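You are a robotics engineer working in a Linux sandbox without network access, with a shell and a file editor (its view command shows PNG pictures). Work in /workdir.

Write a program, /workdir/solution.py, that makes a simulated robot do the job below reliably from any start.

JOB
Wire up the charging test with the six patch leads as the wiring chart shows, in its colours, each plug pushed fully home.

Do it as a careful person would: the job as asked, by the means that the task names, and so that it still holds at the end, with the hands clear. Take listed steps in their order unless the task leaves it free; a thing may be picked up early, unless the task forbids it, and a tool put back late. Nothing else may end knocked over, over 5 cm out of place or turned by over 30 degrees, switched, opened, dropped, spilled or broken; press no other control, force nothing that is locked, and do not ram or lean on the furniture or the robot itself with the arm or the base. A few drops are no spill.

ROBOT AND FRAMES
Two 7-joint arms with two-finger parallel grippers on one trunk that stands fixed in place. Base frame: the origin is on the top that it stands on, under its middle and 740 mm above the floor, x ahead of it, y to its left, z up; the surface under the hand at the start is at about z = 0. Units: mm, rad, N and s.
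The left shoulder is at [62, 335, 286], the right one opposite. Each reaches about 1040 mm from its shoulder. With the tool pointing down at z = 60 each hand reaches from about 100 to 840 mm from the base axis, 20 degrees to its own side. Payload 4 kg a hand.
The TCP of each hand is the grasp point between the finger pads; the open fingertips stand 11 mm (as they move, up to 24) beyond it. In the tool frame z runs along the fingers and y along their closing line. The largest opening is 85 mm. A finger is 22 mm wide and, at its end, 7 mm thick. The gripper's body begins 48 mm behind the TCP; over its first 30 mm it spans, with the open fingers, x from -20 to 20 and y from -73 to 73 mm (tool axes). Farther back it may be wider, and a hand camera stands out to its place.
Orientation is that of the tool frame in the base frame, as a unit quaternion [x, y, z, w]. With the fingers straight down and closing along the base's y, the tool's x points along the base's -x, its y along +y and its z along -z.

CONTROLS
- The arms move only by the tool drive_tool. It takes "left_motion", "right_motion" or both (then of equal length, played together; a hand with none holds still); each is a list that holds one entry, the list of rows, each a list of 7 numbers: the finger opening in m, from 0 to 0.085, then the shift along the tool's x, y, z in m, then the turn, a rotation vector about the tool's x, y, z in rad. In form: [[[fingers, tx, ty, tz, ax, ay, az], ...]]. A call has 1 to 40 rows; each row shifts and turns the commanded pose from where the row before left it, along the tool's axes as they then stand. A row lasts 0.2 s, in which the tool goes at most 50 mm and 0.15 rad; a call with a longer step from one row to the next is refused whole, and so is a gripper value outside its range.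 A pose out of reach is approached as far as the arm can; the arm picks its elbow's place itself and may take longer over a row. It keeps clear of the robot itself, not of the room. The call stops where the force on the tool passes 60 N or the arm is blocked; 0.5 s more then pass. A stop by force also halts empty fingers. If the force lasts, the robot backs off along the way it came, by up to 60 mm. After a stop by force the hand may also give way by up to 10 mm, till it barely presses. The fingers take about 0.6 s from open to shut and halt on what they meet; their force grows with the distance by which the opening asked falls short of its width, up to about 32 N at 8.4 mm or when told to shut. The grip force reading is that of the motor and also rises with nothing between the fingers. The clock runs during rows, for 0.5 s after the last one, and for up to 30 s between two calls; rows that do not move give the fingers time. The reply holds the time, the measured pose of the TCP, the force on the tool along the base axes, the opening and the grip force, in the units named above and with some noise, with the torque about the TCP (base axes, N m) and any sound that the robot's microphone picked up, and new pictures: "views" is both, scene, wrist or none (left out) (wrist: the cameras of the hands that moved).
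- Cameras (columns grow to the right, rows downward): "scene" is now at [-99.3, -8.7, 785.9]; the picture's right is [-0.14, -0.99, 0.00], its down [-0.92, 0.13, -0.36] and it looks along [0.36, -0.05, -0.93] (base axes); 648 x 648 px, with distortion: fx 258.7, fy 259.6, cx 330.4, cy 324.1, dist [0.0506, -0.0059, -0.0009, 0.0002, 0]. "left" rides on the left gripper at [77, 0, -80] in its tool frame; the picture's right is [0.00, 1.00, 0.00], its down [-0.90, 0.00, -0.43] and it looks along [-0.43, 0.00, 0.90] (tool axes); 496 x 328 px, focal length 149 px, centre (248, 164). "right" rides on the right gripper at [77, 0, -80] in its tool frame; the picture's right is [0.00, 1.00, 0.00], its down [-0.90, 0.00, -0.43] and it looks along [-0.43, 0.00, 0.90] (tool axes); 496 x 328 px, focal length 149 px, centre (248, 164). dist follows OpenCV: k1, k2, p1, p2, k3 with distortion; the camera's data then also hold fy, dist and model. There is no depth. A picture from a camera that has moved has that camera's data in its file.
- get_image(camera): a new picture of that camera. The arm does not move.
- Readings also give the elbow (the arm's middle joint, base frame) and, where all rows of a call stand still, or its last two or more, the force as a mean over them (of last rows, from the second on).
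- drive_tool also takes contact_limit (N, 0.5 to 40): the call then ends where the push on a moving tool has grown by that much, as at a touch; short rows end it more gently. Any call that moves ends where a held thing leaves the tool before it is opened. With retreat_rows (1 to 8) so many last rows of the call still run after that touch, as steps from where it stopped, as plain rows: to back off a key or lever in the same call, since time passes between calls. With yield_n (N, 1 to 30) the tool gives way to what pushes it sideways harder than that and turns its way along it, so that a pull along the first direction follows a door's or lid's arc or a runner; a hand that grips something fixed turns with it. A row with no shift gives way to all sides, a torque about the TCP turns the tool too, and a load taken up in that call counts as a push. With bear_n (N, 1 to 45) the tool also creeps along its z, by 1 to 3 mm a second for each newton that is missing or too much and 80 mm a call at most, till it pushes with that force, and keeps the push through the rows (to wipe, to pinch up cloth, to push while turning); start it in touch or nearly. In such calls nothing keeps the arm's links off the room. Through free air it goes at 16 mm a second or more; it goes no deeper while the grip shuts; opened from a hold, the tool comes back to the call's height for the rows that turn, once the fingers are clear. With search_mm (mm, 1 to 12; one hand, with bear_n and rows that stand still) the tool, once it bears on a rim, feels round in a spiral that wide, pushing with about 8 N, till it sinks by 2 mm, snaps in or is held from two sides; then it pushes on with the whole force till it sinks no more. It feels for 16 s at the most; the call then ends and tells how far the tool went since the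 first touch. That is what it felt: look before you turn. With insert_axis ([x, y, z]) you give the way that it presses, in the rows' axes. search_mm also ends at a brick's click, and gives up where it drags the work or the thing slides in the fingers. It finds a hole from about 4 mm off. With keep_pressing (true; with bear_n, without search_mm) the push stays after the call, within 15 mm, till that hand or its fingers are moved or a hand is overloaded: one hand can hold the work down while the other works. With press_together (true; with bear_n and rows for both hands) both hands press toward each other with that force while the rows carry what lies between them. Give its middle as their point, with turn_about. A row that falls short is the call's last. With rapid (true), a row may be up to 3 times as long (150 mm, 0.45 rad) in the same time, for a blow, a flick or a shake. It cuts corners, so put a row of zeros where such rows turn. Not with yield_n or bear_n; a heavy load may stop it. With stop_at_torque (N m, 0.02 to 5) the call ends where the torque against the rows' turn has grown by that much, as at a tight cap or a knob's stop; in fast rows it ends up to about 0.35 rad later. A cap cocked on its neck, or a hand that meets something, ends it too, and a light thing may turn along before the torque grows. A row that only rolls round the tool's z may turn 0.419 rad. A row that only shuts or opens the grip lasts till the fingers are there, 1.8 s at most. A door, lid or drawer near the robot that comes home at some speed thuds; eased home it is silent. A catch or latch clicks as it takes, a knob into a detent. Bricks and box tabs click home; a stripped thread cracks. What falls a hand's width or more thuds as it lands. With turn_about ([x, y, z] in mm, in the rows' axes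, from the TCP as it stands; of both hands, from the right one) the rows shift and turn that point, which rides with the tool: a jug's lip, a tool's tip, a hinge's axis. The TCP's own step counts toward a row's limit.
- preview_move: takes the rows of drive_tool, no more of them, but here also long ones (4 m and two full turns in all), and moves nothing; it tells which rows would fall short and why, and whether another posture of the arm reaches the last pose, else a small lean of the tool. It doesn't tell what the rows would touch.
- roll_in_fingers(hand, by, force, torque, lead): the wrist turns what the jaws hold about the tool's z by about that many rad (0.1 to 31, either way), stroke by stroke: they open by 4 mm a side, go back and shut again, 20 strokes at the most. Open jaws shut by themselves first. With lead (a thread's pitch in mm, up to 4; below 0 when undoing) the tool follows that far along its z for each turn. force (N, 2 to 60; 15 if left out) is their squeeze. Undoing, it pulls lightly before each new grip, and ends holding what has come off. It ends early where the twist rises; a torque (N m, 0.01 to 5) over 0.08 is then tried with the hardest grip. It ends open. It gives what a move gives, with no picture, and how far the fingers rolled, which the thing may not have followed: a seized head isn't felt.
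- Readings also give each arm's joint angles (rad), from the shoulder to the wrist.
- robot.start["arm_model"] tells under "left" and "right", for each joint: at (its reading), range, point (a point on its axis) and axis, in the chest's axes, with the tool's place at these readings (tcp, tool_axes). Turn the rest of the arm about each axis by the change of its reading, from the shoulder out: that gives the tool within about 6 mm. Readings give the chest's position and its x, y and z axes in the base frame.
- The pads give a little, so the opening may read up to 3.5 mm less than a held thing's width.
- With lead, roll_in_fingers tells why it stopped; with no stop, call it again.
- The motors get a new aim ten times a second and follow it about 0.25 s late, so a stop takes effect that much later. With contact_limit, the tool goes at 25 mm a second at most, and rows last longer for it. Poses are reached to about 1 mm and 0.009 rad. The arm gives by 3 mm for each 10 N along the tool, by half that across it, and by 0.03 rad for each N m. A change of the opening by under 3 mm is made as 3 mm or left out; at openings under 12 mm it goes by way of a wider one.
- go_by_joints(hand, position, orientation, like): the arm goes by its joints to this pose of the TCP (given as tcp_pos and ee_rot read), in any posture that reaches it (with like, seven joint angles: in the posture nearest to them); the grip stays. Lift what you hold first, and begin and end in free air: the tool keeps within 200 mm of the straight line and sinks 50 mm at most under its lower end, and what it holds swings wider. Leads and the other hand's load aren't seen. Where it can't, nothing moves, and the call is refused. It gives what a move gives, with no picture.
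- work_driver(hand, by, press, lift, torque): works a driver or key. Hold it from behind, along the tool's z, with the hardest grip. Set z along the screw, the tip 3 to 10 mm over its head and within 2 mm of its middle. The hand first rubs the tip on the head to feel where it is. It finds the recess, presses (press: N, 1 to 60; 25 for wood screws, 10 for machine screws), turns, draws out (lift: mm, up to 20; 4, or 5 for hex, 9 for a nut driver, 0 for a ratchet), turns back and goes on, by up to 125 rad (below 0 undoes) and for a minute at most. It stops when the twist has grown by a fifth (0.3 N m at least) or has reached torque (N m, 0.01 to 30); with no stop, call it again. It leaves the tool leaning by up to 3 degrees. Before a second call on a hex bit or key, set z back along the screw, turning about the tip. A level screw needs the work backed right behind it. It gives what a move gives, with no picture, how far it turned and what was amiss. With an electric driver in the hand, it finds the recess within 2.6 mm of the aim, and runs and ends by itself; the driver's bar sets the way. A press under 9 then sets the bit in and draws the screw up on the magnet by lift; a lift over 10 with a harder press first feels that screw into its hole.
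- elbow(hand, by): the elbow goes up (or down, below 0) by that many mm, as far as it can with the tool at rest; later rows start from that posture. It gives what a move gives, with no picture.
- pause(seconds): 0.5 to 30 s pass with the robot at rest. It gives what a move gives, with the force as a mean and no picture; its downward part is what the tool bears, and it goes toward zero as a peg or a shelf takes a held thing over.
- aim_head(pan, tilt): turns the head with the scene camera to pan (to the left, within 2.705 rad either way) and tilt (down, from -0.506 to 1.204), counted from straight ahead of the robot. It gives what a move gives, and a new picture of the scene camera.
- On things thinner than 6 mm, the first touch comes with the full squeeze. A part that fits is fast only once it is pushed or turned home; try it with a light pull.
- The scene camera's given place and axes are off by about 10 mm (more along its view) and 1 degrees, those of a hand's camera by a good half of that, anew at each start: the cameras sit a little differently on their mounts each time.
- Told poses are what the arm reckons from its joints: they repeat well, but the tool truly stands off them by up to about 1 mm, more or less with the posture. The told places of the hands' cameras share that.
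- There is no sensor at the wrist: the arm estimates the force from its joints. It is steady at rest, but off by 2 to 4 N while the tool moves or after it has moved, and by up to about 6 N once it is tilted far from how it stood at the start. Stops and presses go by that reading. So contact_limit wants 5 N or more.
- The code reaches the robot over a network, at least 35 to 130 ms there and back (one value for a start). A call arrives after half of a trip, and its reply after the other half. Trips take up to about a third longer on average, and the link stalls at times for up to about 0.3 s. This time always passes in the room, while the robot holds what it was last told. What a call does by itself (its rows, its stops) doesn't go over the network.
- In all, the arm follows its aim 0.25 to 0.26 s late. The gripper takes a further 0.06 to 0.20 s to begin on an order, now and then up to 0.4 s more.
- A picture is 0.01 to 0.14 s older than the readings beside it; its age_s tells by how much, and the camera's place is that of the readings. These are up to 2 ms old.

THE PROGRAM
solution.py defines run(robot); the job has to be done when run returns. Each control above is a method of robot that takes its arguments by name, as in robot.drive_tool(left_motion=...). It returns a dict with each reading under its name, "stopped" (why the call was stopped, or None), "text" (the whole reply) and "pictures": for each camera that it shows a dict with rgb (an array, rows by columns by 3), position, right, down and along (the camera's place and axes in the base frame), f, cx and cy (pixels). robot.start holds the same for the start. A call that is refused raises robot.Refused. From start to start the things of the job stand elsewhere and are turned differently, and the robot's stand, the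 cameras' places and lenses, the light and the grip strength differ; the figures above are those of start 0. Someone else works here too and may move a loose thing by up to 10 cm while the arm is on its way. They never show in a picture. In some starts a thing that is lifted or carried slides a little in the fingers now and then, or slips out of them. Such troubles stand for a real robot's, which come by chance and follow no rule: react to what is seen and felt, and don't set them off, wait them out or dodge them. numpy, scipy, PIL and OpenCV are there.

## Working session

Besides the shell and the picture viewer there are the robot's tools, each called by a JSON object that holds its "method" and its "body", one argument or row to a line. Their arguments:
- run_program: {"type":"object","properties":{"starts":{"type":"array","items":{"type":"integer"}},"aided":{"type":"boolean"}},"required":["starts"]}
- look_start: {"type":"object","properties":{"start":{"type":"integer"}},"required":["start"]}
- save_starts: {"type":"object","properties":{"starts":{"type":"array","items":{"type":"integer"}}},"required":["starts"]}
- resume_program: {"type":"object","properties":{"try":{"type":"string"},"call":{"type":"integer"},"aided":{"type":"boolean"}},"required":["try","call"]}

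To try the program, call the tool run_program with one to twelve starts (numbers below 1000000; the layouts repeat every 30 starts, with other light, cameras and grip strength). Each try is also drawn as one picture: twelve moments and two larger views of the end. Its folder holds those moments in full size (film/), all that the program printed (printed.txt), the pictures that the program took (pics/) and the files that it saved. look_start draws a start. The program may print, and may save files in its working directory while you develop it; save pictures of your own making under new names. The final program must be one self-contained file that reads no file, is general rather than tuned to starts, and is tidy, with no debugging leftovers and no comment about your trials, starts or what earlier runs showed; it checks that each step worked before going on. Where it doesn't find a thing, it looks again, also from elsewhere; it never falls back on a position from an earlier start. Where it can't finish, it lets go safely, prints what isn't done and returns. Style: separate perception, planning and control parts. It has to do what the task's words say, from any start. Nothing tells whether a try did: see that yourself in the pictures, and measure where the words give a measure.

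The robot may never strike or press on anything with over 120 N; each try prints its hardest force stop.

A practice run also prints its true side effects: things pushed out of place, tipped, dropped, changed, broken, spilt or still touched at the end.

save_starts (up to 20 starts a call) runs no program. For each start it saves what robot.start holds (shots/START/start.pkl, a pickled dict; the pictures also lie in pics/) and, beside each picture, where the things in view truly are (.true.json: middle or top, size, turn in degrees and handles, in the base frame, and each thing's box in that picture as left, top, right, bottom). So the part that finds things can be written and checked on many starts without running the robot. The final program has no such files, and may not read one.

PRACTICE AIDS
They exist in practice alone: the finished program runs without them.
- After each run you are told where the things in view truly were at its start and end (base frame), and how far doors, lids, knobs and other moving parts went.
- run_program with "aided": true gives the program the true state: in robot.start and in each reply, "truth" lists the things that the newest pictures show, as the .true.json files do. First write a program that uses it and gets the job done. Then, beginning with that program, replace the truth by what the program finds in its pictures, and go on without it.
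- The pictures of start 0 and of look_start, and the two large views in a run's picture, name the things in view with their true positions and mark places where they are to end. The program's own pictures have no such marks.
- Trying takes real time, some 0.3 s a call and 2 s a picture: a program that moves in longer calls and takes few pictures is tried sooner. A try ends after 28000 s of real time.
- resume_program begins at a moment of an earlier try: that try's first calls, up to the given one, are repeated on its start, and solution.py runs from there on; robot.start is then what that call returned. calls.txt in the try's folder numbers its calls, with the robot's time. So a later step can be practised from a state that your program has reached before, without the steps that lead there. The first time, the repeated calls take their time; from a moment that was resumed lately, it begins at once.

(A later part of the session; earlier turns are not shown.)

```bash
cd /workdir && cat src/50_reach.py src/60_plan.py
```

```text
# ======================================================================================================
# Planning: what the arms can reach
# ======================================================================================================

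CRUISE_HEIGHT = 215.0
TOOL_OUTLINE = np.array([(x, side * y, z) for near, far, y, z in (
    (-11, 11, 22, 24), (-20, 20, 45, -22), (-20, 20, 68, -56), (-40, 40, 60, -85), (60, 95, 18, -62),
    (60, 95, 18, -98), (-46, 46, 46, -120), (-46, 85, 46, -170), (-46, 85, 46, -210), (-46, 46, 46, -260))
    for x in (near, far) for side in (-1, 0, 1)], float)

Posture = namedtuple('Posture', 'joints elbow wrist')


def shoulder_of(hand):
    return SHOULDER * [1, SIDE[hand], 1]


def posture(hand, pose, swivel=0.0):
    """The elbow-up posture at this pose with the elbow swung outward by swivel; None out of reach."""
    mirror = np.array([1, SIDE[hand], 1])
    axes = pose.axes * np.outer(mirror, mirror)
    wrist = pose.position * mirror - WRIST_TO_TCP * axes[:, 2]
    span = np.linalg.norm(wrist - SHOULDER)
    if not UPPER_ARM - FOREARM < span < UPPER_ARM + FOREARM:
        return None
    line = (wrist - SHOULDER) / span
    raised = unit(UP - line[2] * line)
    along = (UPPER_ARM ** 2 - FOREARM ** 2 + span ** 2) / (2 * span)
    upper = (along * line + np.sqrt(UPPER_ARM ** 2 - along ** 2) * (turn(-swivel * line) @ raised)) / UPPER_ARM
    elbow = SHOULDER + UPPER_ARM * upper
    q1, q2 = -np.arctan2(upper[1], upper[0]), np.arccos(upper[2])
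    frame = turn([0, 0, -q1]) @ turn([0, q2, 0])
    fore = frame.T @ unit(wrist - elbow)
    q3, q4 = np.arctan2(fore[1], fore[0]), np.arccos(fore[2])
    rest = (frame @ turn([0, 0, q3]) @ turn([0, q4, 0])).T @ axes * [-1, -1, 1]
    q5, q6, q7 = np.arctan2(rest[1, 2], rest[0, 2]), np.arccos(rest[2, 2]), np.arctan2(rest[2, 1], -rest[2, 0])
    return Posture(np.array([q1, q2, q3, q4, q5, q6, q7]), elbow * mirror, wrist * mirror)


def joint_margin(found):
    """How far a posture is from the joints' limits, full stretch and a straight wrist."""
    if found is None:
        return -1.0
    q1, _, _, q4, q5, q6, q7 = found.joints
    return min(2.9 - abs(q1), 2.48 - q4, (q4 - 0.42) / 2, 2.2 - abs(q5), 1.98 - q6, q6 - 0.2, (2.95 - abs(q7)) / 2)


def instrument_gap(panel, points):
    """How far each point is from the block that holds the instruments with their dials and rocker."""
    u, out, z = panel.local(points)
    knobs = np.hypot(np.maximum(out - 13, 0), np.maximum(np.abs(z - 94) - 22, 0))
    beside = np.maximum(np.abs(u - 278) - 320, 0)
    block = np.hypot(np.maximum(out, 0), np.maximum(z - 162, 0))
    return np.hypot(np.minimum(block, np.where(u > 120, knobs, np.inf)), beside)


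def fixture_gap(panel, points, columns=HANDS):
    """How far each point is from the instruments, the wall, the camera's mast and the arms' columns."""
    from_mast = np.hypot(points[:, 0], points[:, 1])
    gaps = [instrument_gap(panel, points), WALL_U - panel.local(points)[0], from_mast - MAST_RADIUS,
            np.maximum(from_mast - MAST_FOOT_RADIUS, points[:, 2] - MAST_FOOT_HEIGHT)]
    u, out, z = panel.local(points)
    for socket in panel.plugged:
        gaps.append(np.hypot(np.maximum(out - STANDS_OUT, 0), np.maximum(np.hypot(u - SOCKETS[socket], z - SOCKET_HEIGHT) - 12, 0)))
    for column in columns:
        offset = points - shoulder_of(column)
        offset[:, 2] = np.maximum(offset[:, 2], 0)
        gaps.append(np.linalg.norm(offset, axis=1) - ARM_RADIUS - 8)
    return np.min(gaps, 0)


def ease(hand, pose, panel):
    """Above 0 where the hand can take this pose without touching anything; 1 is ample."""
    upright, swung = posture(hand, pose), posture(hand, pose, 0.6)
    if upright is None:
        return -1.0
    shares = np.linspace(0, 1, 6)[:, None]
    links = np.vstack([part for found in (upright, swung) for part in (
        found.elbow + shares * (found.wrist - found.elbow), found.elbow + 0.6 * shares * (shoulder_of(hand) - found.elbow))])
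    other = [name for name in HANDS if name != hand]
    return min(max(joint_margin(upright), joint_margin(swung)) / 0.25,
               (fixture_gap(panel, links, other).min() - ARM_RADIUS - 10) / 30,
               (fixture_gap(panel, pose.to_base(TOOL_OUTLINE)).min() - 5) / 15, 1.0)


def wrist_turn(hand, pose):
    """The direction in which the arm points, and the tool's yaw from it within the wrist's range."""
    offset = pose.position - WRIST_TO_TCP * pose.axes[:, 2] - shoulder_of(hand)
    azimuth = np.arctan2(offset[1], offset[0])
    return azimuth, SIDE[hand] * (SIDE[hand] * (lean_of(pose.axes)[0] - azimuth) % (2 * np.pi))


def sweep(hand, start, goal):
    """Poses along a straight line, with the yaw going the way round that the wrist can follow."""
    (azimuth, twist), (goal_azimuth, goal_twist) = wrist_turn(hand, start), wrist_turn(hand, goal)
    lean = np.array(lean_of(start.axes))
    change = np.array(lean_of(goal.axes)) - lean
    change[0] = wrap(goal_azimuth - azimuth) + goal_twist - twist
    shift = goal.position - start.position
    count = int(max(np.linalg.norm(shift) / 40, np.linalg.norm(change) / 0.13)) + 1
    return [Pose(start.position + share * shift, tool_axes(*(lean + share * change)))
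            for share in np.arange(1, count + 1) / count]


def at_height(pose, height):
    return Pose(np.array([*pose.position[:2], height]), pose.axes)


def upright(pose):
    return Pose(pose.position, tool_axes(lean_of(pose.axes)[0]))


def routes(hand, start, goal, panel, lowest=0.0):
    """Free ways from start to goal that cross at the height lowest or above, the plainest first."""
    level = max(lowest, start.position[2], goal.position[2])
    for height in sorted({level, max(level, CRUISE_HEIGHT), max(level, CRUISE_HEIGHT + 60)}):
        over_start, over_goal = at_height(start, height), at_height(goal, height)
        middle = Pose(np.array([300.0, 0, height]), tool_axes(SIDE[hand] * rad(60)))
        for by_way_of in ([], [upright(over_start), upright(over_goal)], [middle]):
            corners = [start, over_start, *by_way_of, over_goal, goal]
            way = [pose for a, b in zip(corners, corners[1:]) for pose in sweep(hand, a, b)
                   if not (np.allclose(a.position, b.position) and np.allclose(a.axes, b.axes))]
            least = min(ease(hand, start, panel), ease(hand, goal, panel), 0.05) - 0.05
            if all(ease(hand, pose, panel) >= least for pose in way):
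                yield way or [goal]


def look_poses(hand, panel, target, height, near_yaw):
    """Poses that put the hand's camera over the target at about this height, the handiest first."""
    rated = []
    for swing, tilt, extra in itertools.product(rad(np.arange(-150, 181, 30)), rad([0, -15, 15]), (0, 50, 100)):
        axes = tool_axes(near_yaw + swing, tilt)
        camera = target + (height + extra) * (UP - np.tan(tilt + rad(3)) * heading(near_yaw + swing))
        pose = Pose(camera - axes @ CAMERA_IN_TOOL, axes)
        comfort = ease(hand, pose, panel)
        if comfort > 0.2 and panel.local(camera)[1] > 30:
            rated.append((comfort - 0.5 * abs(tilt) - extra / 100 - 0.3 * abs(swing), pose))
    return [pose for _, pose in sorted(rated, key=lambda entry: -entry[0])]


# ======================================================================================================
# Planning: grasps, places and the next step
# ======================================================================================================

PAD_END, PAD_HALF_WIDTH = 24.0, 11.0
HANGING_HEIGHT = 245.0  # of the TCP, with a short lead's other plug clear of the bench
PAIR_SPACING = 56.0


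class Grasp(namedtuple('Grasp', 'hand flip tilt station')):
    """The fingertips touch the bench beside a plug, at station along it; flip puts the camera at the pin's side."""

    def pose(self, plug):
        axes = tool_axes(plug.yaw + np.pi * self.flip, self.tilt)
        pad_end = plug.at(self.station) * [1, 1, 0] + PAD_HALF_WIDTH * abs(np.sin(self.tilt)) * UP
        return Pose(pad_end - PAD_END * axes[:, 2], axes)

    def ease(self, plug, panel, heights=(0, 50)):
        pose = self.pose(plug)
        return min(ease(self.hand, pose.shifted(height * UP), panel) for height in heights)


def inserting_grasp(hand):
    """The grasp that keeps the fingers clear of the panel and the dials when the plug is home."""
    return Grasp(hand, 0, rad(22), -4.3)


CARRYING_GRASPS = [Grasp(hand, flip, rad(tilt), -3 + (-1) ** flip * tilt / 5.5) for hand in HANDS
                   for flip in (0, 1) for tilt in (0, 12, -12, 24, -24, 36, -36)]


def inserting_roll(hand, panel, socket):
    """The least roll about the pin with which the hand reaches the socket at ease, and that ease."""
    plug = Plug(None, panel.socket(socket, FRONT), panel.yaw, 0)
    level = inserting_grasp(hand).pose(plug).shifted((SOCKET_HEIGHT - BODY_RADIUS) * UP)
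    rated = []
    for roll in rad([0, 7, 14, 21]) * -SIDE[hand]:
        spin = turn(roll * panel.inward)
        pose = Pose(plug.centre + spin @ (level.position - plug.centre), spin @ level.axes)
        reach = min(joint_margin(posture(hand, pose.shifted(-out * panel.inward), 0.3)) for out in (0, 70))
        rated.append((min(reach / 0.15, 1) - abs(roll), roll))
    comfort, roll = max(rated)
    return roll, comfort


def inserting_hands(panel, socket):
    comforts = {hand: inserting_roll(hand, panel, socket)[1] for hand in HANDS}
    return [hand for hand in HANDS if comforts[hand] >= min(max(comforts.values()), 0.7)]


Insert = namedtuple('Insert', 'cost lead plug grasp socket')
Lay = namedtuple('Lay', 'cost lead plug grasp place landing')  # landing: where the other plug is to come down


class Planner:
    """Rates the steps that are open with the leads as they lie now."""

    def __init__(self, ground, panel, leads, setbacks, working_hand):
        self.ground, self.panel, self.leads = ground, panel, leads
        self.setbacks, self.working_hand = setbacks, working_hand
        self.taken = cv2.GaussianBlur(ground.cover.max(2), (0, 0), 0.8) > 0.42
        self.hands = {socket: inserting_hands(panel, socket) for socket in SOCKETS}

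    def room_without(self, points):
        """The distance from each cell to the nearest thing, leaving out what lies along the points."""
        taken = (self.taken & ~self.ground.near(points, 10)) | (self.ground.sharpness == 0) & ~self.ground.near(points, 25)
        for lead in self.leads:
            spine = lead.spine()
            taken |= self.ground.near(spine[cKDTree(points[:, :2]).query(spine[:, :2])[0] > 2], 3)
        return cv2.distanceTransform((~taken).astype(np.uint8), cv2.DIST_L2, 3)

    def crowding(self, plug):
        """How much lies where the fingers come down beside the plug: 0 if nothing, 1 for about a cord."""
        beside = plug.at(*np.meshgrid(np.arange(-19, 10, 2), np.r_[-19:-8:2, 9:20:2]))
        return self.ground.read(self.taken.astype(np.float32), beside).sum() / 10

    def buried(self, lead):
        """At how many places another lead lies on top of this one."""
        spine, own = lead.spine(), cv2.dilate(self.ground.layer(lead.colour), np.ones((2, 2)))
        count = 0.0
        for other in self.leads:
            if other is not lead:
                touching = spine[cKDTree(other.spine()[:, :2]).query(spine[:, :2])[0] < 6]
                if len(touching):
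                    around = touching[:, None] + 1.3 * np.array([[0, 0, 0], X_STEP, -X_STEP, Y_STEP, -Y_STEP])
                    count += 0.3 if self.ground.read(own, around).mean(1).min() > 0.35 else 1
        return count

    def grasp_cost(self, grasp, plug, heights=(0, 50)):
        comfort = grasp.ease(plug, self.panel, heights)
        if comfort <= 0:
            return np.inf
        failed = sum(1.5 + 3 * (grasp == tried) for centre, tried in self.setbacks if np.linalg.norm(centre - plug.centre) < 12)
        return 2 * (1 - comfort) + failed + 0.4 * (grasp.hand != self.working_hand)

    def best_inserting(self, plug, socket):
        """The cost and the grasp for taking the plug straight to the socket."""
        return min(((self.grasp_cost(inserting_grasp(hand), plug), inserting_grasp(hand)) for hand in self.hands[socket]),
                   key=lambda entry: entry[0])

    def strain(self, plug, socket):
        """The cost of leaving the plug where it lies while its other end goes into the socket."""
        anchor = self.panel.socket(socket, STANDS_OUT)
        stretch = np.linalg.norm(plug.at(TAIL) - anchor) - (CORD_LENGTH[plug.colour] - 80)
        in_the_way = gap_between(plug.at([REAR, FRONT]), self.panel.socket(socket, np.arange(10, 100, 20)))
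        return max(stretch, 0) / 12 + max(50 - in_the_way, 0) / 10

    def pair_cost(self, first, second, socket, other):
        """The cost of inserting first into socket and then second into other."""
        trail = np.linspace(first.at(TAIL), self.panel.socket(socket, STANDS_OUT + 20), 12)
        across = max(28 - gap_between(second.at([REAR, FRONT]), trail), 0) / 8
        on_the_left = np.cross(heading(second.yaw), first.centre - second.centre)[2] > 0
        twisted = on_the_left != (SOCKETS[socket] < SOCKETS[other])
        return self.strain(second, socket) + across + 1.5 * twisted

    def covering(self, lead, sockets):
        """The cost of the loose leads that this one would lie on once it is wired."""
        low, high = sorted(SOCKETS[socket] for socket in sockets)
        cost = 0.0
        for other in self.leads:
            if other is not lead:
                for weight, points in ((1.0, other.cord), *((2.0, plug.spine()) for plug in other.plugs)):
                    u, out, _ = self.panel.local(points)
                    cost += weight * np.any((u > low - 20) & (u < high + 20) & (out < 135))
        return cost

    def places(self, colour, low, high):
        """Plugs lying in front of the sockets from low to high, and farther off, each with a cost for its place."""
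        for u, out, swing in itertools.product(np.arange(low - 160, high + 161, 16), (70, 85, 100, 120, 145, 180, 220),
                                               rad([0, 25, -25, 55, -55, 90, -90])):
            yield Plug(colour, self.panel.at(u, out, BODY_RADIUS), self.panel.yaw + swing, 1), 0.7 * abs(swing) + abs(out - 90) / 150

    def tightness(self, room, plugs, margin):
        """For each plug, the cost of having less than this margin of free bench round its fingers' room."""
        spines = np.array([plug.at([TAIL, REAR, -6, 6, TIP - 8]) for plug in plugs])
        free = (self.ground.read(room, spines) + [10, 0, 0, 0, 12]).min(1)
        return np.maximum(21 + margin - free, 0) / 8 + 3 * (free < 19)

    def carrying(self, plug, heights):
        """The grasps that can lift the plug to these heights, each with its cost."""
        rated = [(self.grasp_cost(grasp, plug, heights) + 0.6 * abs(grasp.tilt), grasp) for grasp in CARRYING_GRASPS]
        return sorted(((cost + self.crowding(plug), grasp) for cost, grasp in rated if cost < np.inf), key=lambda entry: entry[0])

    def cheapest_lay(self, lead, plug, grasps, places, heights):
        """The best Lay from grasps (cost, grasp) and places (cost, place, landing, sockets to reach from there)."""
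        best = Lay(np.inf, *[None] * 5)
        for place_cost, place, landing, sockets in sorted(places, key=lambda entry: entry[0]) if grasps else ():
            if place_cost + grasps[0][0] >= best.cost:
                break
            onward = sum(min(self.best_inserting(lying, socket)[0], 4) for lying, socket in zip((place, landing), sockets))
            for grasp_cost, grasp in grasps:
                cost = place_cost + onward + grasp_cost
                if cost >= best.cost:
                    break
                comfort = grasp.ease(place, self.panel, heights)
                if comfort > 0 and cost + 1.5 * (1 - comfort) < best.cost:
                    best = Lay(cost + 1.5 * (1 - comfort), lead, plug, grasp, place, landing)
        return best

    def staging(self, lead, sockets):
        """The best way to lift the whole lead and lay it down ready for these sockets."""
        left, right = sorted(sockets, key=SOCKETS.get)
        room, heights = self.room_without(lead.spine()), (0, 50, HANGING_HEIGHT - 25)
        middles, costs = zip(*self.places(lead.colour, SOCKETS[left], SOCKETS[right]))
        pairs = [[middle._replace(centre=middle.at(0, side * PAIR_SPACING / 2)) for side in (1, -1)] for middle in middles]
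        costs = np.array(costs) + [min(self.pair_cost(a, b, left, right), self.pair_cost(b, a, right, left), 8) for a, b in pairs]
        options = []
        for plug, partner in (lead.plugs, lead.plugs[::-1]):
            side = int(np.cross(heading(plug.yaw), partner.centre - plug.centre)[2] > 0)
            held, landing = [pair[side] for pair in pairs], [pair[1 - side] for pair in pairs]
            totals = costs + self.tightness(room, held, 5) + self.tightness(room, landing, 16)
            places = [(*entry, (right, left) if side else (left, right)) for entry in zip(totals, held, landing)]
            options.append(self.cheapest_lay(lead, plug, self.carrying(plug, heights), places, heights))
        return min(options, key=lambda option: option.cost)

    def shifting(self, lead, plug, socket, anchor):
        """The best way to lay one plug ready for the socket while its cord's other end stays at anchor."""
        places, costs = zip(*self.places(plug.colour, SOCKETS[socket], SOCKETS[socket]))
        costs = np.array(costs) + self.tightness(self.room_without(plug.spine()), places, 6)
        slack = CORD_LENGTH[plug.colour] - 80
        rated = [(cost + max(np.linalg.norm(place.at(TAIL) - anchor) - slack, 0) / 10
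                  + np.linalg.norm(place.centre - self.panel.socket(socket)) / 200, place, None, (socket,))
                 for cost, place in zip(costs, places) if np.linalg.norm(place.centre - plug.centre) > 25]
        return self.cheapest_lay(lead, plug, self.carrying(plug, (0, 70)), rated, (0, 70))

    def steps_for_plug(self, lead, plug, socket, anchor, extra):
        cost, grasp = self.best_inserting(plug, socket)
        yield Insert(cost + 5 * self.crowding(plug) + extra, lead, plug, grasp, socket)
        if cost + 5 * self.crowding(plug) > 2.5:
            lay = self.shifting(lead, plug, socket, anchor)
            yield lay._replace(cost=lay.cost + extra + 2.5)

    def steps_for_lead(self, lead, sockets):
        extra = 4 * self.buried(lead) + 2 * self.covering(lead, sockets)
        for (first, second), (socket, other) in itertools.product((lead.plugs, lead.plugs[::-1]), (sockets, sockets[::-1])):
            cost = self.pair_cost(first, second, socket, other)
            if cost < 6 or lead.colour == 'black':
                afterward = min(self.best_inserting(second, other)[0] + 5 * self.crowding(second), 4)
                yield from self.steps_for_plug(lead, first, socket, second.at(TAIL), extra + cost + afterward)
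        if lead.colour != 'black':
            lay = self.staging(lead, sockets)
            yield lay._replace(cost=lay.cost + extra + 3)

    def steps(self):
        """All open steps, the best first: a begun lead is finished, and the long black one comes last."""
        plugged = self.panel.plugged
        open_links = [(colour, (a, b)) for colour, a, b in CHART if a not in plugged or b not in plugged]
        found = []
        for colour, sockets in open_links:
            begun = [socket for socket in sockets if socket in plugged]
            for lead in self.leads:
                if lead.colour == colour and len(lead.plugs) + len(begun) == 2:
                    if begun:
                        socket, = set(sockets) - set(begun)
                        steps = self.steps_for_plug(lead, lead.plugs[0], socket, self.panel.socket(begun[0], STANDS_OUT), -20)
                    else:
                        steps = self.steps_for_lead(lead, sockets)
                    wait = 40 * (colour == 'black' and len(open_links) > 1) - max(map(SOCKETS.get, sockets)) / 400
                    found += [step._replace(cost=step.cost + wait) for step in steps]
        return sorted((step for step in found if step.cost < np.inf), key=lambda step: step.cost)
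```

```bash
cd /workdir && cat src/70_hand.py src/80_bench.py
```

```text
# ======================================================================================================
# Control: one hand
# ======================================================================================================

OPEN, SHUT = 26.0, 0.0
PARKED = Pose(np.array([480.0, 330.0, 715.0]), tool_axes(rad(90), 0, rad(-45)))  # of the left hand


class Trouble(Exception):
    """A step didn't work."""


class Hand:
    """Moves one hand and keeps its latest readings and its commanded pose (aim)."""

    def __init__(self, robot, name):
        self.robot, self.name = robot, name
        self.opening, self.mount, self.parked = OPEN, np.zeros(6), False
        self.note(robot.start)
        self.aim, self.settled = self.pose, 0

    def note(self, reply):
        self.reply = reply
        self.pose = Pose(np.array(reply[f'{self.name}_tcp_pos'], float),
                         Rotation.from_quat(reply[f'{self.name}_ee_rot']).as_matrix())
        self.force = np.array(reply[f'{self.name}_ft_force'], float)
        self.width = reply[f'{self.name}_gripper_width']

    def rows(self, poses):
        return [[self.opening / 1000, *((b.position - a.position) @ a.axes / 1000).tolist(),
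                 *turn_between(a.axes, b.axes).tolist()] for a, b in zip([self.aim] + poses, poses)]

    def steps(self, way, step):
        """The way cut into one pose for each row."""
        poses = []
        for a, b in zip([self.aim] + way, way):
            shift, spin = b.position - a.position, turn_between(a.axes, b.axes)
            count = int(max(np.linalg.norm(shift) / (step + 0.5), np.linalg.norm(spin) / 0.145)) + 1
            poses += [Pose(a.position + share * shift, a.axes @ turn(share * spin))
                      for share in np.arange(1, count + 1) / count]
        return poses

    def drive(self, way, step=40.0, rest=0, picture=False, **options):
        """Drives along the way, step mm a row, and rests for some rows; False if the robot stopped it."""
        poses = self.steps(way, step)
        poses += [poses[-1] if poses else self.aim] * rest
        while poses:
            now, poses = poses[:40], poses[40:]
            self.note(self.robot.drive_tool(**{f'{self.name}_motion': [self.rows(now)]}, **options,
                                            views='wrist' if picture and not poses else 'none'))
            if self.reply['stopped']:
                self.aim, self.settled = self.pose, 0
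                return False
            self.aim = now[-1]
        return True

    def move(self, way, step=40.0, picture=False):
        """Drives through free air and makes sure that the hand arrives."""
        for _ in range(3):
            finished = self.drive(way, step, rest=int(picture), picture=picture)
            shift, spin = self.pose.position - self.aim.position, turn_between(self.aim.axes, self.pose.axes)
            arrived = np.linalg.norm(shift) < 2.5 and np.linalg.norm(spin) < 0.025
            self.settled = self.settled + 1 if arrived else 1
            share = max(1 / self.settled, 0.2)
            self.aim = Pose(self.aim.position + share * shift, self.aim.axes @ turn(share * spin))
            if finished and arrived:
                return
            if not finished or np.linalg.norm(shift) > 15:
                break
            way = way[-1:]
        raise Trouble(f'the {self.name} hand did not get to {way[-1].position.round()}: {self.reply["stopped"]}')

    def can_drive(self, way):
        """Whether the robot itself expects to follow the way."""
        way = way[::-1][::len(way) // 40 + 1][::-1]
        try:
            return 'fall short' not in self.robot.preview_move(**{f'{self.name}_motion': [self.rows(way)]})['text']
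        except self.robot.Refused:
            return False

    def swing(self, pose):
        """Goes to a pose in free air by the joints, into the elbow-up posture; False if it can't."""
        try:
            self.note(self.robot.go_by_joints(hand=self.name, position=pose.position.tolist(),
                                              orientation=Rotation.from_matrix(pose.axes).as_quat().tolist(),
                                              like=posture(self.name, pose, 0.2).joints.tolist()))
        except self.robot.Refused:
            return False
        self.aim, self.settled = self.pose, 0
        return np.linalg.norm(self.pose.position - pose.position) < 10

    def grip(self, opening, picture=False):
        self.opening = opening
        self.drive([], rest=4 if opening == SHUT else 2, picture=picture)

    def picture(self):
        """The picture at the present pose."""
        if self.name not in self.reply.get('pictures', {}):
            self.reply = dict(self.reply, pictures=self.robot.get_image(camera=self.name)['pictures'])
        return self.reply['pictures'][self.name]

    def view(self):
        return View(self.picture(), self.mount)


# ======================================================================================================
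# Control: getting about and looking
# ======================================================================================================

# Poses for calibrating the left hand's camera (y, out, z, then yaw, tilt and roll in degrees).
FIRST_SIGHT_POSES = ((-50, 100, 150, 0, 40, 0), (-120, 90, 130, 0, 35, 0), (0, 85, 170, 15, 35, 0))
CALIBRATION_POSES = ((-50, 75, 100, 0, 30, 0), (-60, 65, 140, 0, 45, 15), (-120, 60, 130, 0, 10, 0),
                     (-30, 65, 95, 35, 30, 0), (-120, 65, 95, -25, 30, 0), (-150, 75, 100, 0, 35, -20))
SURVEY_HEIGHT, CLOSE_HEIGHT = 240.0, 170.0  # of the camera
CLEAR_HEIGHT = 90.0  # of the TCP, with the fingers over all plugs and cords


class Bench:
    """Both hands, of which one works while the other is parked, and the instrument row."""

    def __init__(self, robot):
        self.robot = robot
        self.hands = {name: Hand(robot, name) for name in HANDS}
        self.panel, self.ground, self.sightings = None, None, []

    def park(self, hand):
        if hand.parked:
            return
        if hand.pose.position[2] < CRUISE_HEIGHT + 40:
            hand.drive([at_height(hand.aim, CRUISE_HEIGHT + 45)])
        mirror = np.array([1, SIDE[hand.name], 1])
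        if not hand.swing(Pose(PARKED.position * mirror, PARKED.axes * np.outer(mirror, mirror))):
            raise Trouble(f'the {hand.name} arm could not be parked')
        hand.parked = True

    def take(self, name):
        """The named hand, ready to work, with the other one out of the way."""
        for other in self.hands.values():
            if other.name != name:
                self.park(other)
        hand = self.hands[name]
        if hand.parked:
            self.unfold(hand)
        return hand

    def unfold(self, hand):
        if not hand.swing(Pose(np.array([300.0, 0, CRUISE_HEIGHT + 60]), tool_axes(SIDE[hand.name] * rad(20)))):
            raise Trouble(f'the {hand.name} arm could not be brought to the bench')
        hand.parked = False

    def travel(self, hand, goal, lowest=0.0, step=40.0, picture=False):
        for way in routes(hand.name, hand.aim, goal, self.panel, lowest):
            if hand.can_drive(way):
                return hand.move(way, step, picture)
        raise Trouble(f'the {hand.name} hand has no way to {goal.position.round()}')

    def find_instruments(self):
        """Finds the instrument row roughly with the scene camera."""
        picture = self.robot.start['pictures']['scene']
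        for pan in (0.0, -0.4, 0.4, None):
            self.panel, fit = find_panel(View(picture), np.arange(280, 560, 5), np.arange(40, 460, 5),
                                         rad(np.arange(-16, 17, 2)))
            if fit > 0.65:
                return
            if pan is not None:
                for hand in self.hands.values():
                    self.park(hand)
                picture = self.robot.aim_head(pan=pan, tilt=1.1)['pictures']['scene']
        raise Trouble('the instruments were not found')

    def sight_sockets(self, hand, slack, least):
        """Adds the sockets in the hand's picture to the sightings and fits the panel and mounts anew."""
        found = find_sockets(hand.view(), self.panel, slack)
        if len(found) < least:
            return False
        sightings = self.sightings + [(hand.name, hand.picture(), found)]
        panel, mounts, misfit = adjust(self.panel, sightings)
        if misfit > 0.4:
            return False
        self.panel, self.sightings = panel, sightings
        for name, mount in mounts.items():
            self.hands[name].mount = mount
        return True

    def calibrate(self, name):
        """Measures the sockets and the hand camera's mount from several sides."""
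        hand, side = self.take(name), SIDE[name]
        hand.grip(OPEN)

        def pose_at(y, out, z, yaw, tilt, roll):
            u = self.panel.local([self.panel.origin[0], side * y, 0])[0]
            return Pose(self.panel.at(u, out, z), tool_axes(self.panel.yaw + side * rad(yaw), rad(tilt), side * rad(roll)))

        for values in FIRST_SIGHT_POSES:
            if not self.sightings:
                self.travel(hand, pose_at(*values), picture=True)
                self.sight_sockets(hand, slack=55, least=6)
        good = 0
        for further, (y, out, *rest) in itertools.product((0, 25), CALIBRATION_POSES if self.sightings else ()):
            if good < len(CALIBRATION_POSES):
                try:
                    self.travel(hand, pose_at(y, out + further, *rest), picture=True)
                except Trouble:
                    continue
                good += self.sight_sockets(hand, *((20, 5) if good < 3 else (8, 3)))
        if good < 3:
            raise Trouble(f'the {name} camera did not find the sockets')

    def prepare(self):
        self.find_instruments()
        for hand in self.hands.values():
            self.park(hand)
        for name in HANDS[::-1]:
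            self.calibrate(name)
        self.ground = Ground([-45, self.panel.origin[1] - WALL_U, 4], (int(self.panel.origin[0]) + 105, 1150))

    def look(self, hand, target, height, yaw=None):
        """A view from above the target, or None if this hand can't get there."""
        yaw = lean_of(hand.aim.axes)[0] if yaw is None else yaw
        for pose in look_poses(hand.name, self.panel, target * [1, 1, 0], height, yaw)[:4]:
            try:
                self.travel(hand, pose, lowest=CLEAR_HEIGHT, picture=True)
            except Trouble:
                continue
            self.ground.add(hand.view(), hand.pose, self.panel)
            return hand.view()
        return None

    def survey(self):
        """Looks at those parts of the bench that haven't been seen since they last changed."""
        cell = 10
        points = grid(self.ground.corner, cell * Y_STEP, cell * X_STEP, *(np.array(self.ground.sharpness.shape[::-1]) // cell))
        u, out, _ = self.panel.local(points)
        wanted = (out > 20) & (u > -170) & (u < 760) & (points[..., 0] > 70)
        wanted &= fixture_gap(self.panel, points.reshape(-1, 3)).reshape(u.shape) > 20
        footprint = cv2.getStructuringElement(cv2.MORPH_ELLIPSE, (21, 21)).astype(np.float32)
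        for name in sorted(HANDS, key=lambda name: self.hands[name].parked):
            untried = wanted.copy()
            while True:
                missing = (untried & (self.ground.read(self.ground.sharpness, points) < 0.3)).astype(np.float32)
                if cv2.blur(missing, (5, 5)).max() < 0.35:
                    break
                gain = cv2.filter2D(missing, -1, footprint, borderType=cv2.BORDER_CONSTANT) + 0.3 * cv2.blur(missing, (7, 7)) * 49
                gain *= (out > 75) / (1 + np.linalg.norm(points - self.hands[name].aim.position * [1, 1, 0], axis=2) / 900)
                target = points[np.unravel_index(gain.argmax(), gain.shape)]
                if look_poses(name, self.panel, target * [1, 1, 0], SURVEY_HEIGHT, 0):
                    self.look(self.take(name), target, SURVEY_HEIGHT)
                    wanted &= np.linalg.norm(points - target, axis=2) > 60
                untried &= np.linalg.norm(points - target, axis=2) > 100

    def leads(self):
        """The leads that aren't wired yet, each with its loose plugs."""
        found = []
        for colour in COLOURS:
            links = [sockets for wanted, *sockets in CHART if wanted == colour]
            begun = [[socket for socket in sockets if socket in self.panel.plugged] for sockets in links]
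            if all(len(sockets) == 2 for sockets in begun):
                continue
            whole, singles = find_leads(self.ground, colour, sum(not sockets for sockets in begun))
            found += whole
            for socket, in (sockets for sockets in begun if len(sockets) == 1):
                anchor = self.panel.socket(socket, STANDS_OUT)
                near = [plug for plug in singles if np.linalg.norm(plug.at(TAIL) - anchor) < CORD_LENGTH[colour] + 10]
                found += [Lead(colour, (plug,), np.linspace(plug.at(TAIL), anchor, 2)) for plug in near[:1]]
        return found
```

```bash
cd /workdir && cat src/85_act.py src/90_job.py dev/log.py dev/hooks.py build.sh lib.py
```

```text
# ======================================================================================================
# Control: handling a plug
# ======================================================================================================

# Where a probe is made round the expected socket, in this order (sideways, upward).
PROBES = [(0, 0)] + [(radius * np.sin(angle), radius * np.cos(angle)) for radius, count in ((1.9, 6), (3.7, 12))
                     for angle in sorted(np.arange(count) * 2 * np.pi / count, key=lambda a: -abs(np.cos(a)))]


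class Held(namedtuple('Held', 'colour centre axis')):
    """A plug in the fingers, in the tool's frame."""

    def tip(self):
        return self.centre + TIP * self.axis


def find_again(bench, hand, plug, yaw):
    """The plug as a close look shows it now."""
    view = bench.look(hand, plug.centre, CLOSE_HEIGHT, yaw)
    if view is None:
        raise Trouble(f'the {plug.colour} plug cannot be looked at')
    ground = Ground([*(plug.centre[:2] - 90), BODY_RADIUS], (180, 180))
    ground.add(view, hand.pose, bench.panel)
    for seen in find_plugs(ground, plug.colour):
        if np.linalg.norm(seen.centre - plug.centre) < 9 and abs(wrap(seen.yaw - plug.yaw)) < 0.35:
            return measure_plug(view, ground, seen)
    raise Trouble(f'the {plug.colour} plug is no longer where it was')


def touch_down(hand, pose):
    """Lowers the hand gently onto the bench near the pose; how far above the pose it stopped."""
    for _ in range(2):
        hand.drive([pose.shifted(-4 * UP)], step=1.0, contact_limit=6)
        if hand.pose.position[2] < pose.position[2] + 1.2:
            break
        hand.drive([hand.aim.shifted(2 * UP)])
    return hand.pose.position[2] - pose.position[2]


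def check_hold(hand):
    if not 9.5 < hand.width < 14:
        raise Trouble(f'the {hand.name} hand holds no plug (opening {hand.width} mm)')


def pick(bench, hand, plug, grasp, tolerance):
    """Takes the plug from the bench; the fingers may come to rest on something tolerance high."""
    if hand.opening != OPEN:
        hand.grip(OPEN)
    plug = find_again(bench, hand, plug, plug.yaw + np.pi * grasp.flip)
    pose = grasp.pose(plug)
    bench.travel(hand, pose.shifted(40 * UP))
    hand.move([pose.shifted(15 * UP)], step=15)
    if touch_down(hand, pose) > tolerance:
        raise Trouble(f'something lies in the way of the fingers at the {plug.colour} plug')
    hand.grip(SHUT, picture=True)
    check_hold(hand)
    resting = at_height(hand.pose, max(hand.pose.position[2] - 1, pose.position[2]))
    return Held(plug.colour, resting.to_tool(plug.centre) * [1, 0, 1], heading(plug.yaw) @ pose.axes)


def carry(bench, hand, goal, lowest, step=25.0):
    bench.travel(hand, goal, lowest, step)
    check_hold(hand)


def set_down(hand, pose):
    """Lays the held plug on the bench from just above the pose and draws the hand up."""
    hand.move([pose.shifted(8 * UP)], step=12)
    touch_down(hand, pose)
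    hand.drive([hand.aim.shifted(UP)])
    hand.grip(OPEN)
    hand.move([hand.aim.shifted(45 * UP)], step=20)


def lay(bench, step):
    """Moves a plug to its place; with a landing, the whole lead goes there through the air."""
    hand = bench.take(step.grasp.hand)
    pick(bench, hand, step.plug, step.grasp, tolerance=5)
    pose = step.grasp.pose(step.place)
    bench.ground.forget(step.place.centre, 70)
    if step.landing is None:
        bench.ground.forget(np.linspace(step.plug.centre, step.place.centre, 12), 70)
        carry(bench, hand, pose.shifted(50 * UP), CLEAR_HEIGHT)
    else:
        bench.ground.forget(step.landing.at([0, -100]), 80)
        hand.move([at_height(hand.aim, HANGING_HEIGHT)], step=18)
        across = unit(step.place.centre - step.landing.centre)
        over = at_height(pose.shifted(step.landing.centre + 30 * across - step.place.centre), HANGING_HEIGHT)
        carry(bench, hand, over, HANGING_HEIGHT)
        hand.drive([], rest=8, picture=True)
        hand.move([at_height(over, 150), pose.shifted(50 * UP)], step=12)
    set_down(hand, pose)


class Insertion:
    """Brings a held plug into a socket by feel."""

    def __init__(self, hand, panel, socket, held):
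        self.hand, self.panel, self.held = hand, panel, held
        self.mouth = panel.socket(socket)
        self.roll = inserting_roll(hand.name, panel, socket)[0]

    def pose(self, depth, offset=(0, 0), pitch=0.0, swing=0.0):
        """The hand's pose with the pin's tip so deep in the socket and offset sideways and upward."""
        tilt = np.arctan2(self.held.axis[2], -self.held.axis[0])
        axes = turn(swing * UP + pitch * self.panel.along) @ tool_axes(self.panel.yaw, tilt, self.roll)
        tip = self.mouth + depth * self.panel.inward + offset[0] * self.panel.along + offset[1] * UP
        return Pose(tip - axes @ self.held.tip(), axes)

    def tip(self):
        """The tip's depth and its offset by the hand's readings."""
        away = self.hand.pose.to_base(self.held.tip()) - self.mouth
        return away @ self.panel.inward, np.array([away @ self.panel.along, away[2]])

    def probe(self, offset):
        """Lines the tip up and advances it lightly; True if it has gone into the socket."""
        for depth in (-6, -3):
            self.hand.move([self.pose(depth, offset)], step=4)
        for depth in (3, 6):
            self.hand.drive([self.pose(depth, offset)], step=1.5, rest=1)
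            note('   probe', np.round(offset, 1), depth, *self.tip(), self.hand.force)
            if self.tip()[0] < depth - 1.2:
                return self.tip()[0] > 4.2
        return True

    def push(self, offset, force, pitch=0.0, swing=0.0):
        """Pushes up to this force; True if the plug snapped in or is at its full depth."""
        self.hand.drive([self.pose(self.tip()[0], offset, pitch, swing)], step=2)
        self.hand.drive([self.pose(PIN_LENGTH + 2 + 0.8 * force, offset, pitch, swing)], step=1.5, contact_limit=force)
        note('   push', force, pitch, swing, *self.tip(), 'snap' in self.hand.reply['text'], self.hand.width)
        return 'snap' in self.hand.reply['text']

    def back_out(self):
        self.hand.drive([self.hand.aim.shifted(-(self.tip()[0] + 25) * self.panel.inward)], step=3)

    def run(self):
        for offset in PROBES:
            if self.probe(offset):
                break
        else:
            self.back_out()
            raise Trouble('the pin did not find the socket')
        offset = self.tip()[1]
        for pitch, swing in rad([(0, 0), (4, 0), (-4, 0), (0, 4), (0, -4), (8, 0), (-8, 0)]):
            if self.push(offset, 12, pitch, swing):
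                return
            if self.tip()[0] > 9:
                if any(self.push(offset, force, pitch, swing) for force in (24, 40)):
                    return
                break
        self.back_out()
        raise Trouble('the plug did not go home')


def insert(bench, step):
    """Takes a plug from the bench and pushes it home in its socket."""
    hand, panel = bench.take(step.grasp.hand), bench.panel
    held = pick(bench, hand, step.plug, step.grasp, tolerance=2)
    bench.ground.forget(np.linspace(step.plug.at(TAIL), panel.socket(step.socket, 80), 12), 70)
    insertion = Insertion(hand, panel, step.socket, held)
    ready = insertion.pose(-50)
    carry(bench, hand, ready.shifted(25 * UP), CLEAR_HEIGHT)
    hand.drive([], rest=1, picture=True)
    hand.move([insertion.pose(-20)], step=12, picture=True)
    insertion.run()
    panel.plugged[step.socket] = held.colour
    hand.grip(19.0)
    hand.move([hand.aim.shifted(-45 * hand.aim.axes[:, 2])], step=12)


# ======================================================================================================
# The job
# ======================================================================================================

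MOST_STEPS = 60


def let_go(bench):
    """Brings the working hand back to an empty state above the bench."""
    for hand in bench.hands.values():
        if hand.parked:
            continue
        if hand.opening == SHUT and hand.width > 2 and hand.pose.position[2] > 35:
            away = max(80 - bench.panel.local(hand.pose.position)[1], 0)
            hand.drive([hand.aim.shifted(-away * bench.panel.inward)], step=10, contact_limit=20)
            hand.drive([at_height(hand.aim, 15)], step=5, contact_limit=6)
        if hand.opening != OPEN:
            hand.grip(OPEN)
        hand.drive([at_height(hand.aim, max(hand.aim.position[2], CLEAR_HEIGHT + 30))], step=15, contact_limit=25)


def wire(bench):
    setbacks = []
    for _ in range(MOST_STEPS):
        if len(bench.panel.plugged) == 2 * len(CHART):
            return
        bench.survey()
        working = min(HANDS, key=lambda name: bench.hands[name].parked)
        steps = Planner(bench.ground, bench.panel, bench.leads(), setbacks, working).steps()
        if not steps:
            setbacks.append((np.zeros(3), None))
            if sum(grasp is None for _, grasp in setbacks) > 2:
                raise Trouble('no step is open')
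            bench.ground.forget()
            continue
        step = steps[0]
        try:
            (insert if isinstance(step, Insert) else lay)(bench, step)
        except Trouble as trouble:
            print(f'Trying again: {trouble}.')
            setbacks.append((step.plug.centre, step.grasp))
            let_go(bench)
            bench.ground.forget(step.lead.spine(), 110)
        bench.ground.forget(step.lead.spine(), 45)


def run(robot):
    bench = Bench(robot)
    try:
        bench.prepare()
        wire(bench)
    except Trouble as trouble:
        print(f'Stopped: {trouble}.')
        let_go(bench)
    plugged = bench.panel.plugged if bench.panel else {}
    for colour, *sockets in CHART:
        for socket in sockets:
            if socket not in plugged:
                print(f'Not done: the {colour} plug for {socket}.')

import pickle,time
np.set_printoptions(precision=2,suppress=True,linewidth=200)
class Logged:
    def __init__(s,r):
        s._r=r; s.start=r.start; s.Refused=r.Refused; s.log=[]; s.n=0; s.t=0
    def __getattr__(s,k):
        f=getattr(s._r,k)
        def g(**a):
            s.n+=1
            try: r=f(**a)
            except s.Refused as e:
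                note('   REFUSED',k,e); raise
            s.t=r.get('time_s',s.t)
            if k=='preview_move':
                if 'fall short' in r['text']: note('   PREVIEW',r['text'][:300])
            else: s.log.append((s.n,k,{x:y for x,y in a.items() if 'motion' not in x},[x[:-7] for x in a if 'motion' in x],r))
            if r.get('stopped') and 'as much as was asked' not in r['stopped']: note('   STOP',r['stopped'])
            return r
        return g

_R=None; _F=None; _N=[0]; _DATA=[]
def note(*a):
    print('[%d %.0f]'%(_R.n,_R.t),*[round(float(x),2) if isinstance(x,(float,np.floating)) else x for x in a],file=_F,flush=True)
PAL=np.array([[255,40,40],[255,230,0],[60,120,255],[255,255,255]],np.float32)
def _draw(g,leads,step):
    im=np.clip(g.cover@PAL+(g.sharpness>0)[...,None]*np.array([30,30,30])+(g.sharpness>.3)[...,None]*15,0,255).astype('u1')
    px=lambda p:np.round((np.asarray(p)-g.corner)[...,1::-1]).astype(np.int32)
    box=lambda p,c:cv2.polylines(im,[px(p.at([REAR,FRONT,TIP,FRONT,REAR],[9,9,0,-9,-9]))],True,c,1)
    for l in leads:
        for p in l.plugs: box(p,(0,255,0))
    if step:
        cv2.circle(im,tuple(px(step.plug.centre).tolist()),22,(255,0,255))
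        if isinstance(step,Lay):
            box(step.place,(255,0,255))
            if step.landing: box(step.landing,(0,255,255))
    return np.ascontiguousarray(im[::-1,::-1,::-1])
def _pl(p): return 'None' if p is None else '%s(%.0f,%.0f,%.0f)'%(p.colour,*_B.panel.local(p.centre)[:2],np.degrees(p.yaw))
def _st(s):
    g=s.grasp;return '%s %.1f %s %s/%d/%.0f -> %s'%(type(s).__name__,s.cost,_pl(s.plug),g.hand,g.flip,np.degrees(g.tilt),s.socket if isinstance(s,Insert) else _pl(s.place)+' '+_pl(s.landing))
_steps=Planner.steps
def _s(self):
    t=time.time();r=_steps(self);_N[0]+=1
    note('PLAN',_N[0],'%.1fs'%(time.time()-t),' '.join(l.colour[:3]+':'+'+'.join('%.0f,%.0f,%.0f'%(*self.panel.local(p.centre)[:2],np.degrees(p.yaw)) for p in l.plugs) for l in self.leads))
    for s in r[:1]: note('  ',_st(s))
    cv2.imwrite('map%02d.png'%_N[0],_draw(self.ground,self.leads,r[0] if r else None))
    pickle.dump((self.ground.corner,(self.ground.cover*255).astype('u1'),(self.ground.sharpness*200).clip(0,255).astype('u1'),self.panel.values,dict(self.panel.plugged),[(c,tuple(g) if g else None) for c,g in self.setbacks],self.working_hand),gzip.open('plan%02d.pkl.gz'%_N[0],'wb',1))
    return r
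Planner.steps=_s
import gzip
_init=Bench.__init__
def _i(self,r):
    global _B; _B=self; _init(self,r)
Bench.__init__=_i
_tinit=Trouble.__init__
def _t(self,*a): _tinit(self,*a); note('TROUBLE',*a)
Trouble.__init__=_t
_pick=pick
def pick(bench,hand,plug,grasp,tolerance):
    h=_pick(bench,hand,plug,grasp,tolerance); _DATA.append(('pick',_R.n,hand.name,tuple(h)))
    note('   held',h.centre,hand.width,'dz %.1f'%(hand.pose.position[2]-grasp.pose(plug).position[2]));return h
_run=run
def run(robot):
    global _R,_F
    _R=Logged(robot);_F=open('notes.txt','w')
    try: _run(_R)
    finally:
        note('END',len(_B.panel.plugged))
        pickle.dump(dict(log=[(n,k,a,h,{x:y for x,y in r.items()}) for n,k,a,h,r in _R.log],data=_DATA,panel=_B.panel.values,mounts={n:h.mount for n,h in _B.hands.items()}),open('log.pkl','wb'))
cd /workdir; cat src/[0-9]*.py dev/log.py dev/hooks.py > solution.py; python3 -m py_compile solution.py; date
import glob,pickle,json,sys,time,os
for _f in sorted(glob.glob('/workdir/src/[0-9]*.py')): exec(compile(open(_f).read(),_f,'exec'))
np.set_printoptions(precision=2,suppress=True,linewidth=170)
def load(s): return pickle.load(open(f'/workdir/shots/{s}/start.pkl','rb'))
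def sheet(ims,cols,out='/workdir/view/a.png',bgr=False):
    H=max(i.shape[0] for i in ims);W=max(i.shape[1] for i in ims)
    ims=[cv2.copyMakeBorder(i if i.ndim==3 else np.dstack([i]*3),0,H-i.shape[0]+2,0,W-i.shape[1]+2,0) for i in ims]
    while len(ims)%cols: ims.append(ims[0]*0)
    a=np.vstack([np.hstack(ims[i:i+cols]) for i in range(0,len(ims),cols)])
    cv2.imwrite(out,a if bgr else a[:,:,::-1])
def label(im,t,at=(4,14),c=(0,255,0)):
    im=np.ascontiguousarray(im); cv2.putText(im,str(t),at,0,.45,c,1,cv2.LINE_AA); return im
PAL=np.array([[255,40,40],[255,230,0],[60,120,255],[255,255,255]],np.float32)
def draw_ground(g,leads=(),singles=(),crop=None):
    im=np.clip(g.cover@PAL+(g.sharpness>0)[...,None]*np.array([30,30,30])+(g.sharpness>.45)[...,None]*15,0,255).astype('u1')
    px=lambda p:np.round((np.asarray(p)-g.corner)[...,1::-1]).astype(np.int32)
    for l in leads:
        if l.cord is not None: cv2.polylines(im,[px(l.cord[::3])+[0,5]],False,(0,200,0),1)
    for p,c in [(p,(0,255,0)) for l in leads for p in l.plugs]+[(p,(255,0,255)) for p in singles]:
        cv2.polylines(im,[px(p.at([REAR,FRONT,TIP,FRONT,REAR],[8,8,0,-8,-8]))],True,c,1)
    im=np.ascontiguousarray(im[::-1,::-1])
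    for p in [p for l in leads for p in l.plugs]+list(singles):
        q=np.array(im.shape[1::-1])-px(p.centre)
        cv2.putText(im,'%d'%(p.score*100),(int(q[0])-8,int(q[1])-9),0,.35,(0,255,255))
    return im
```

```bash
cd /workdir && bash build.sh && ls runs | tail -5
```

```text
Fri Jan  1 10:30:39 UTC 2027
013_start17
013_start3
014_start1
014_start17
014_start3
```

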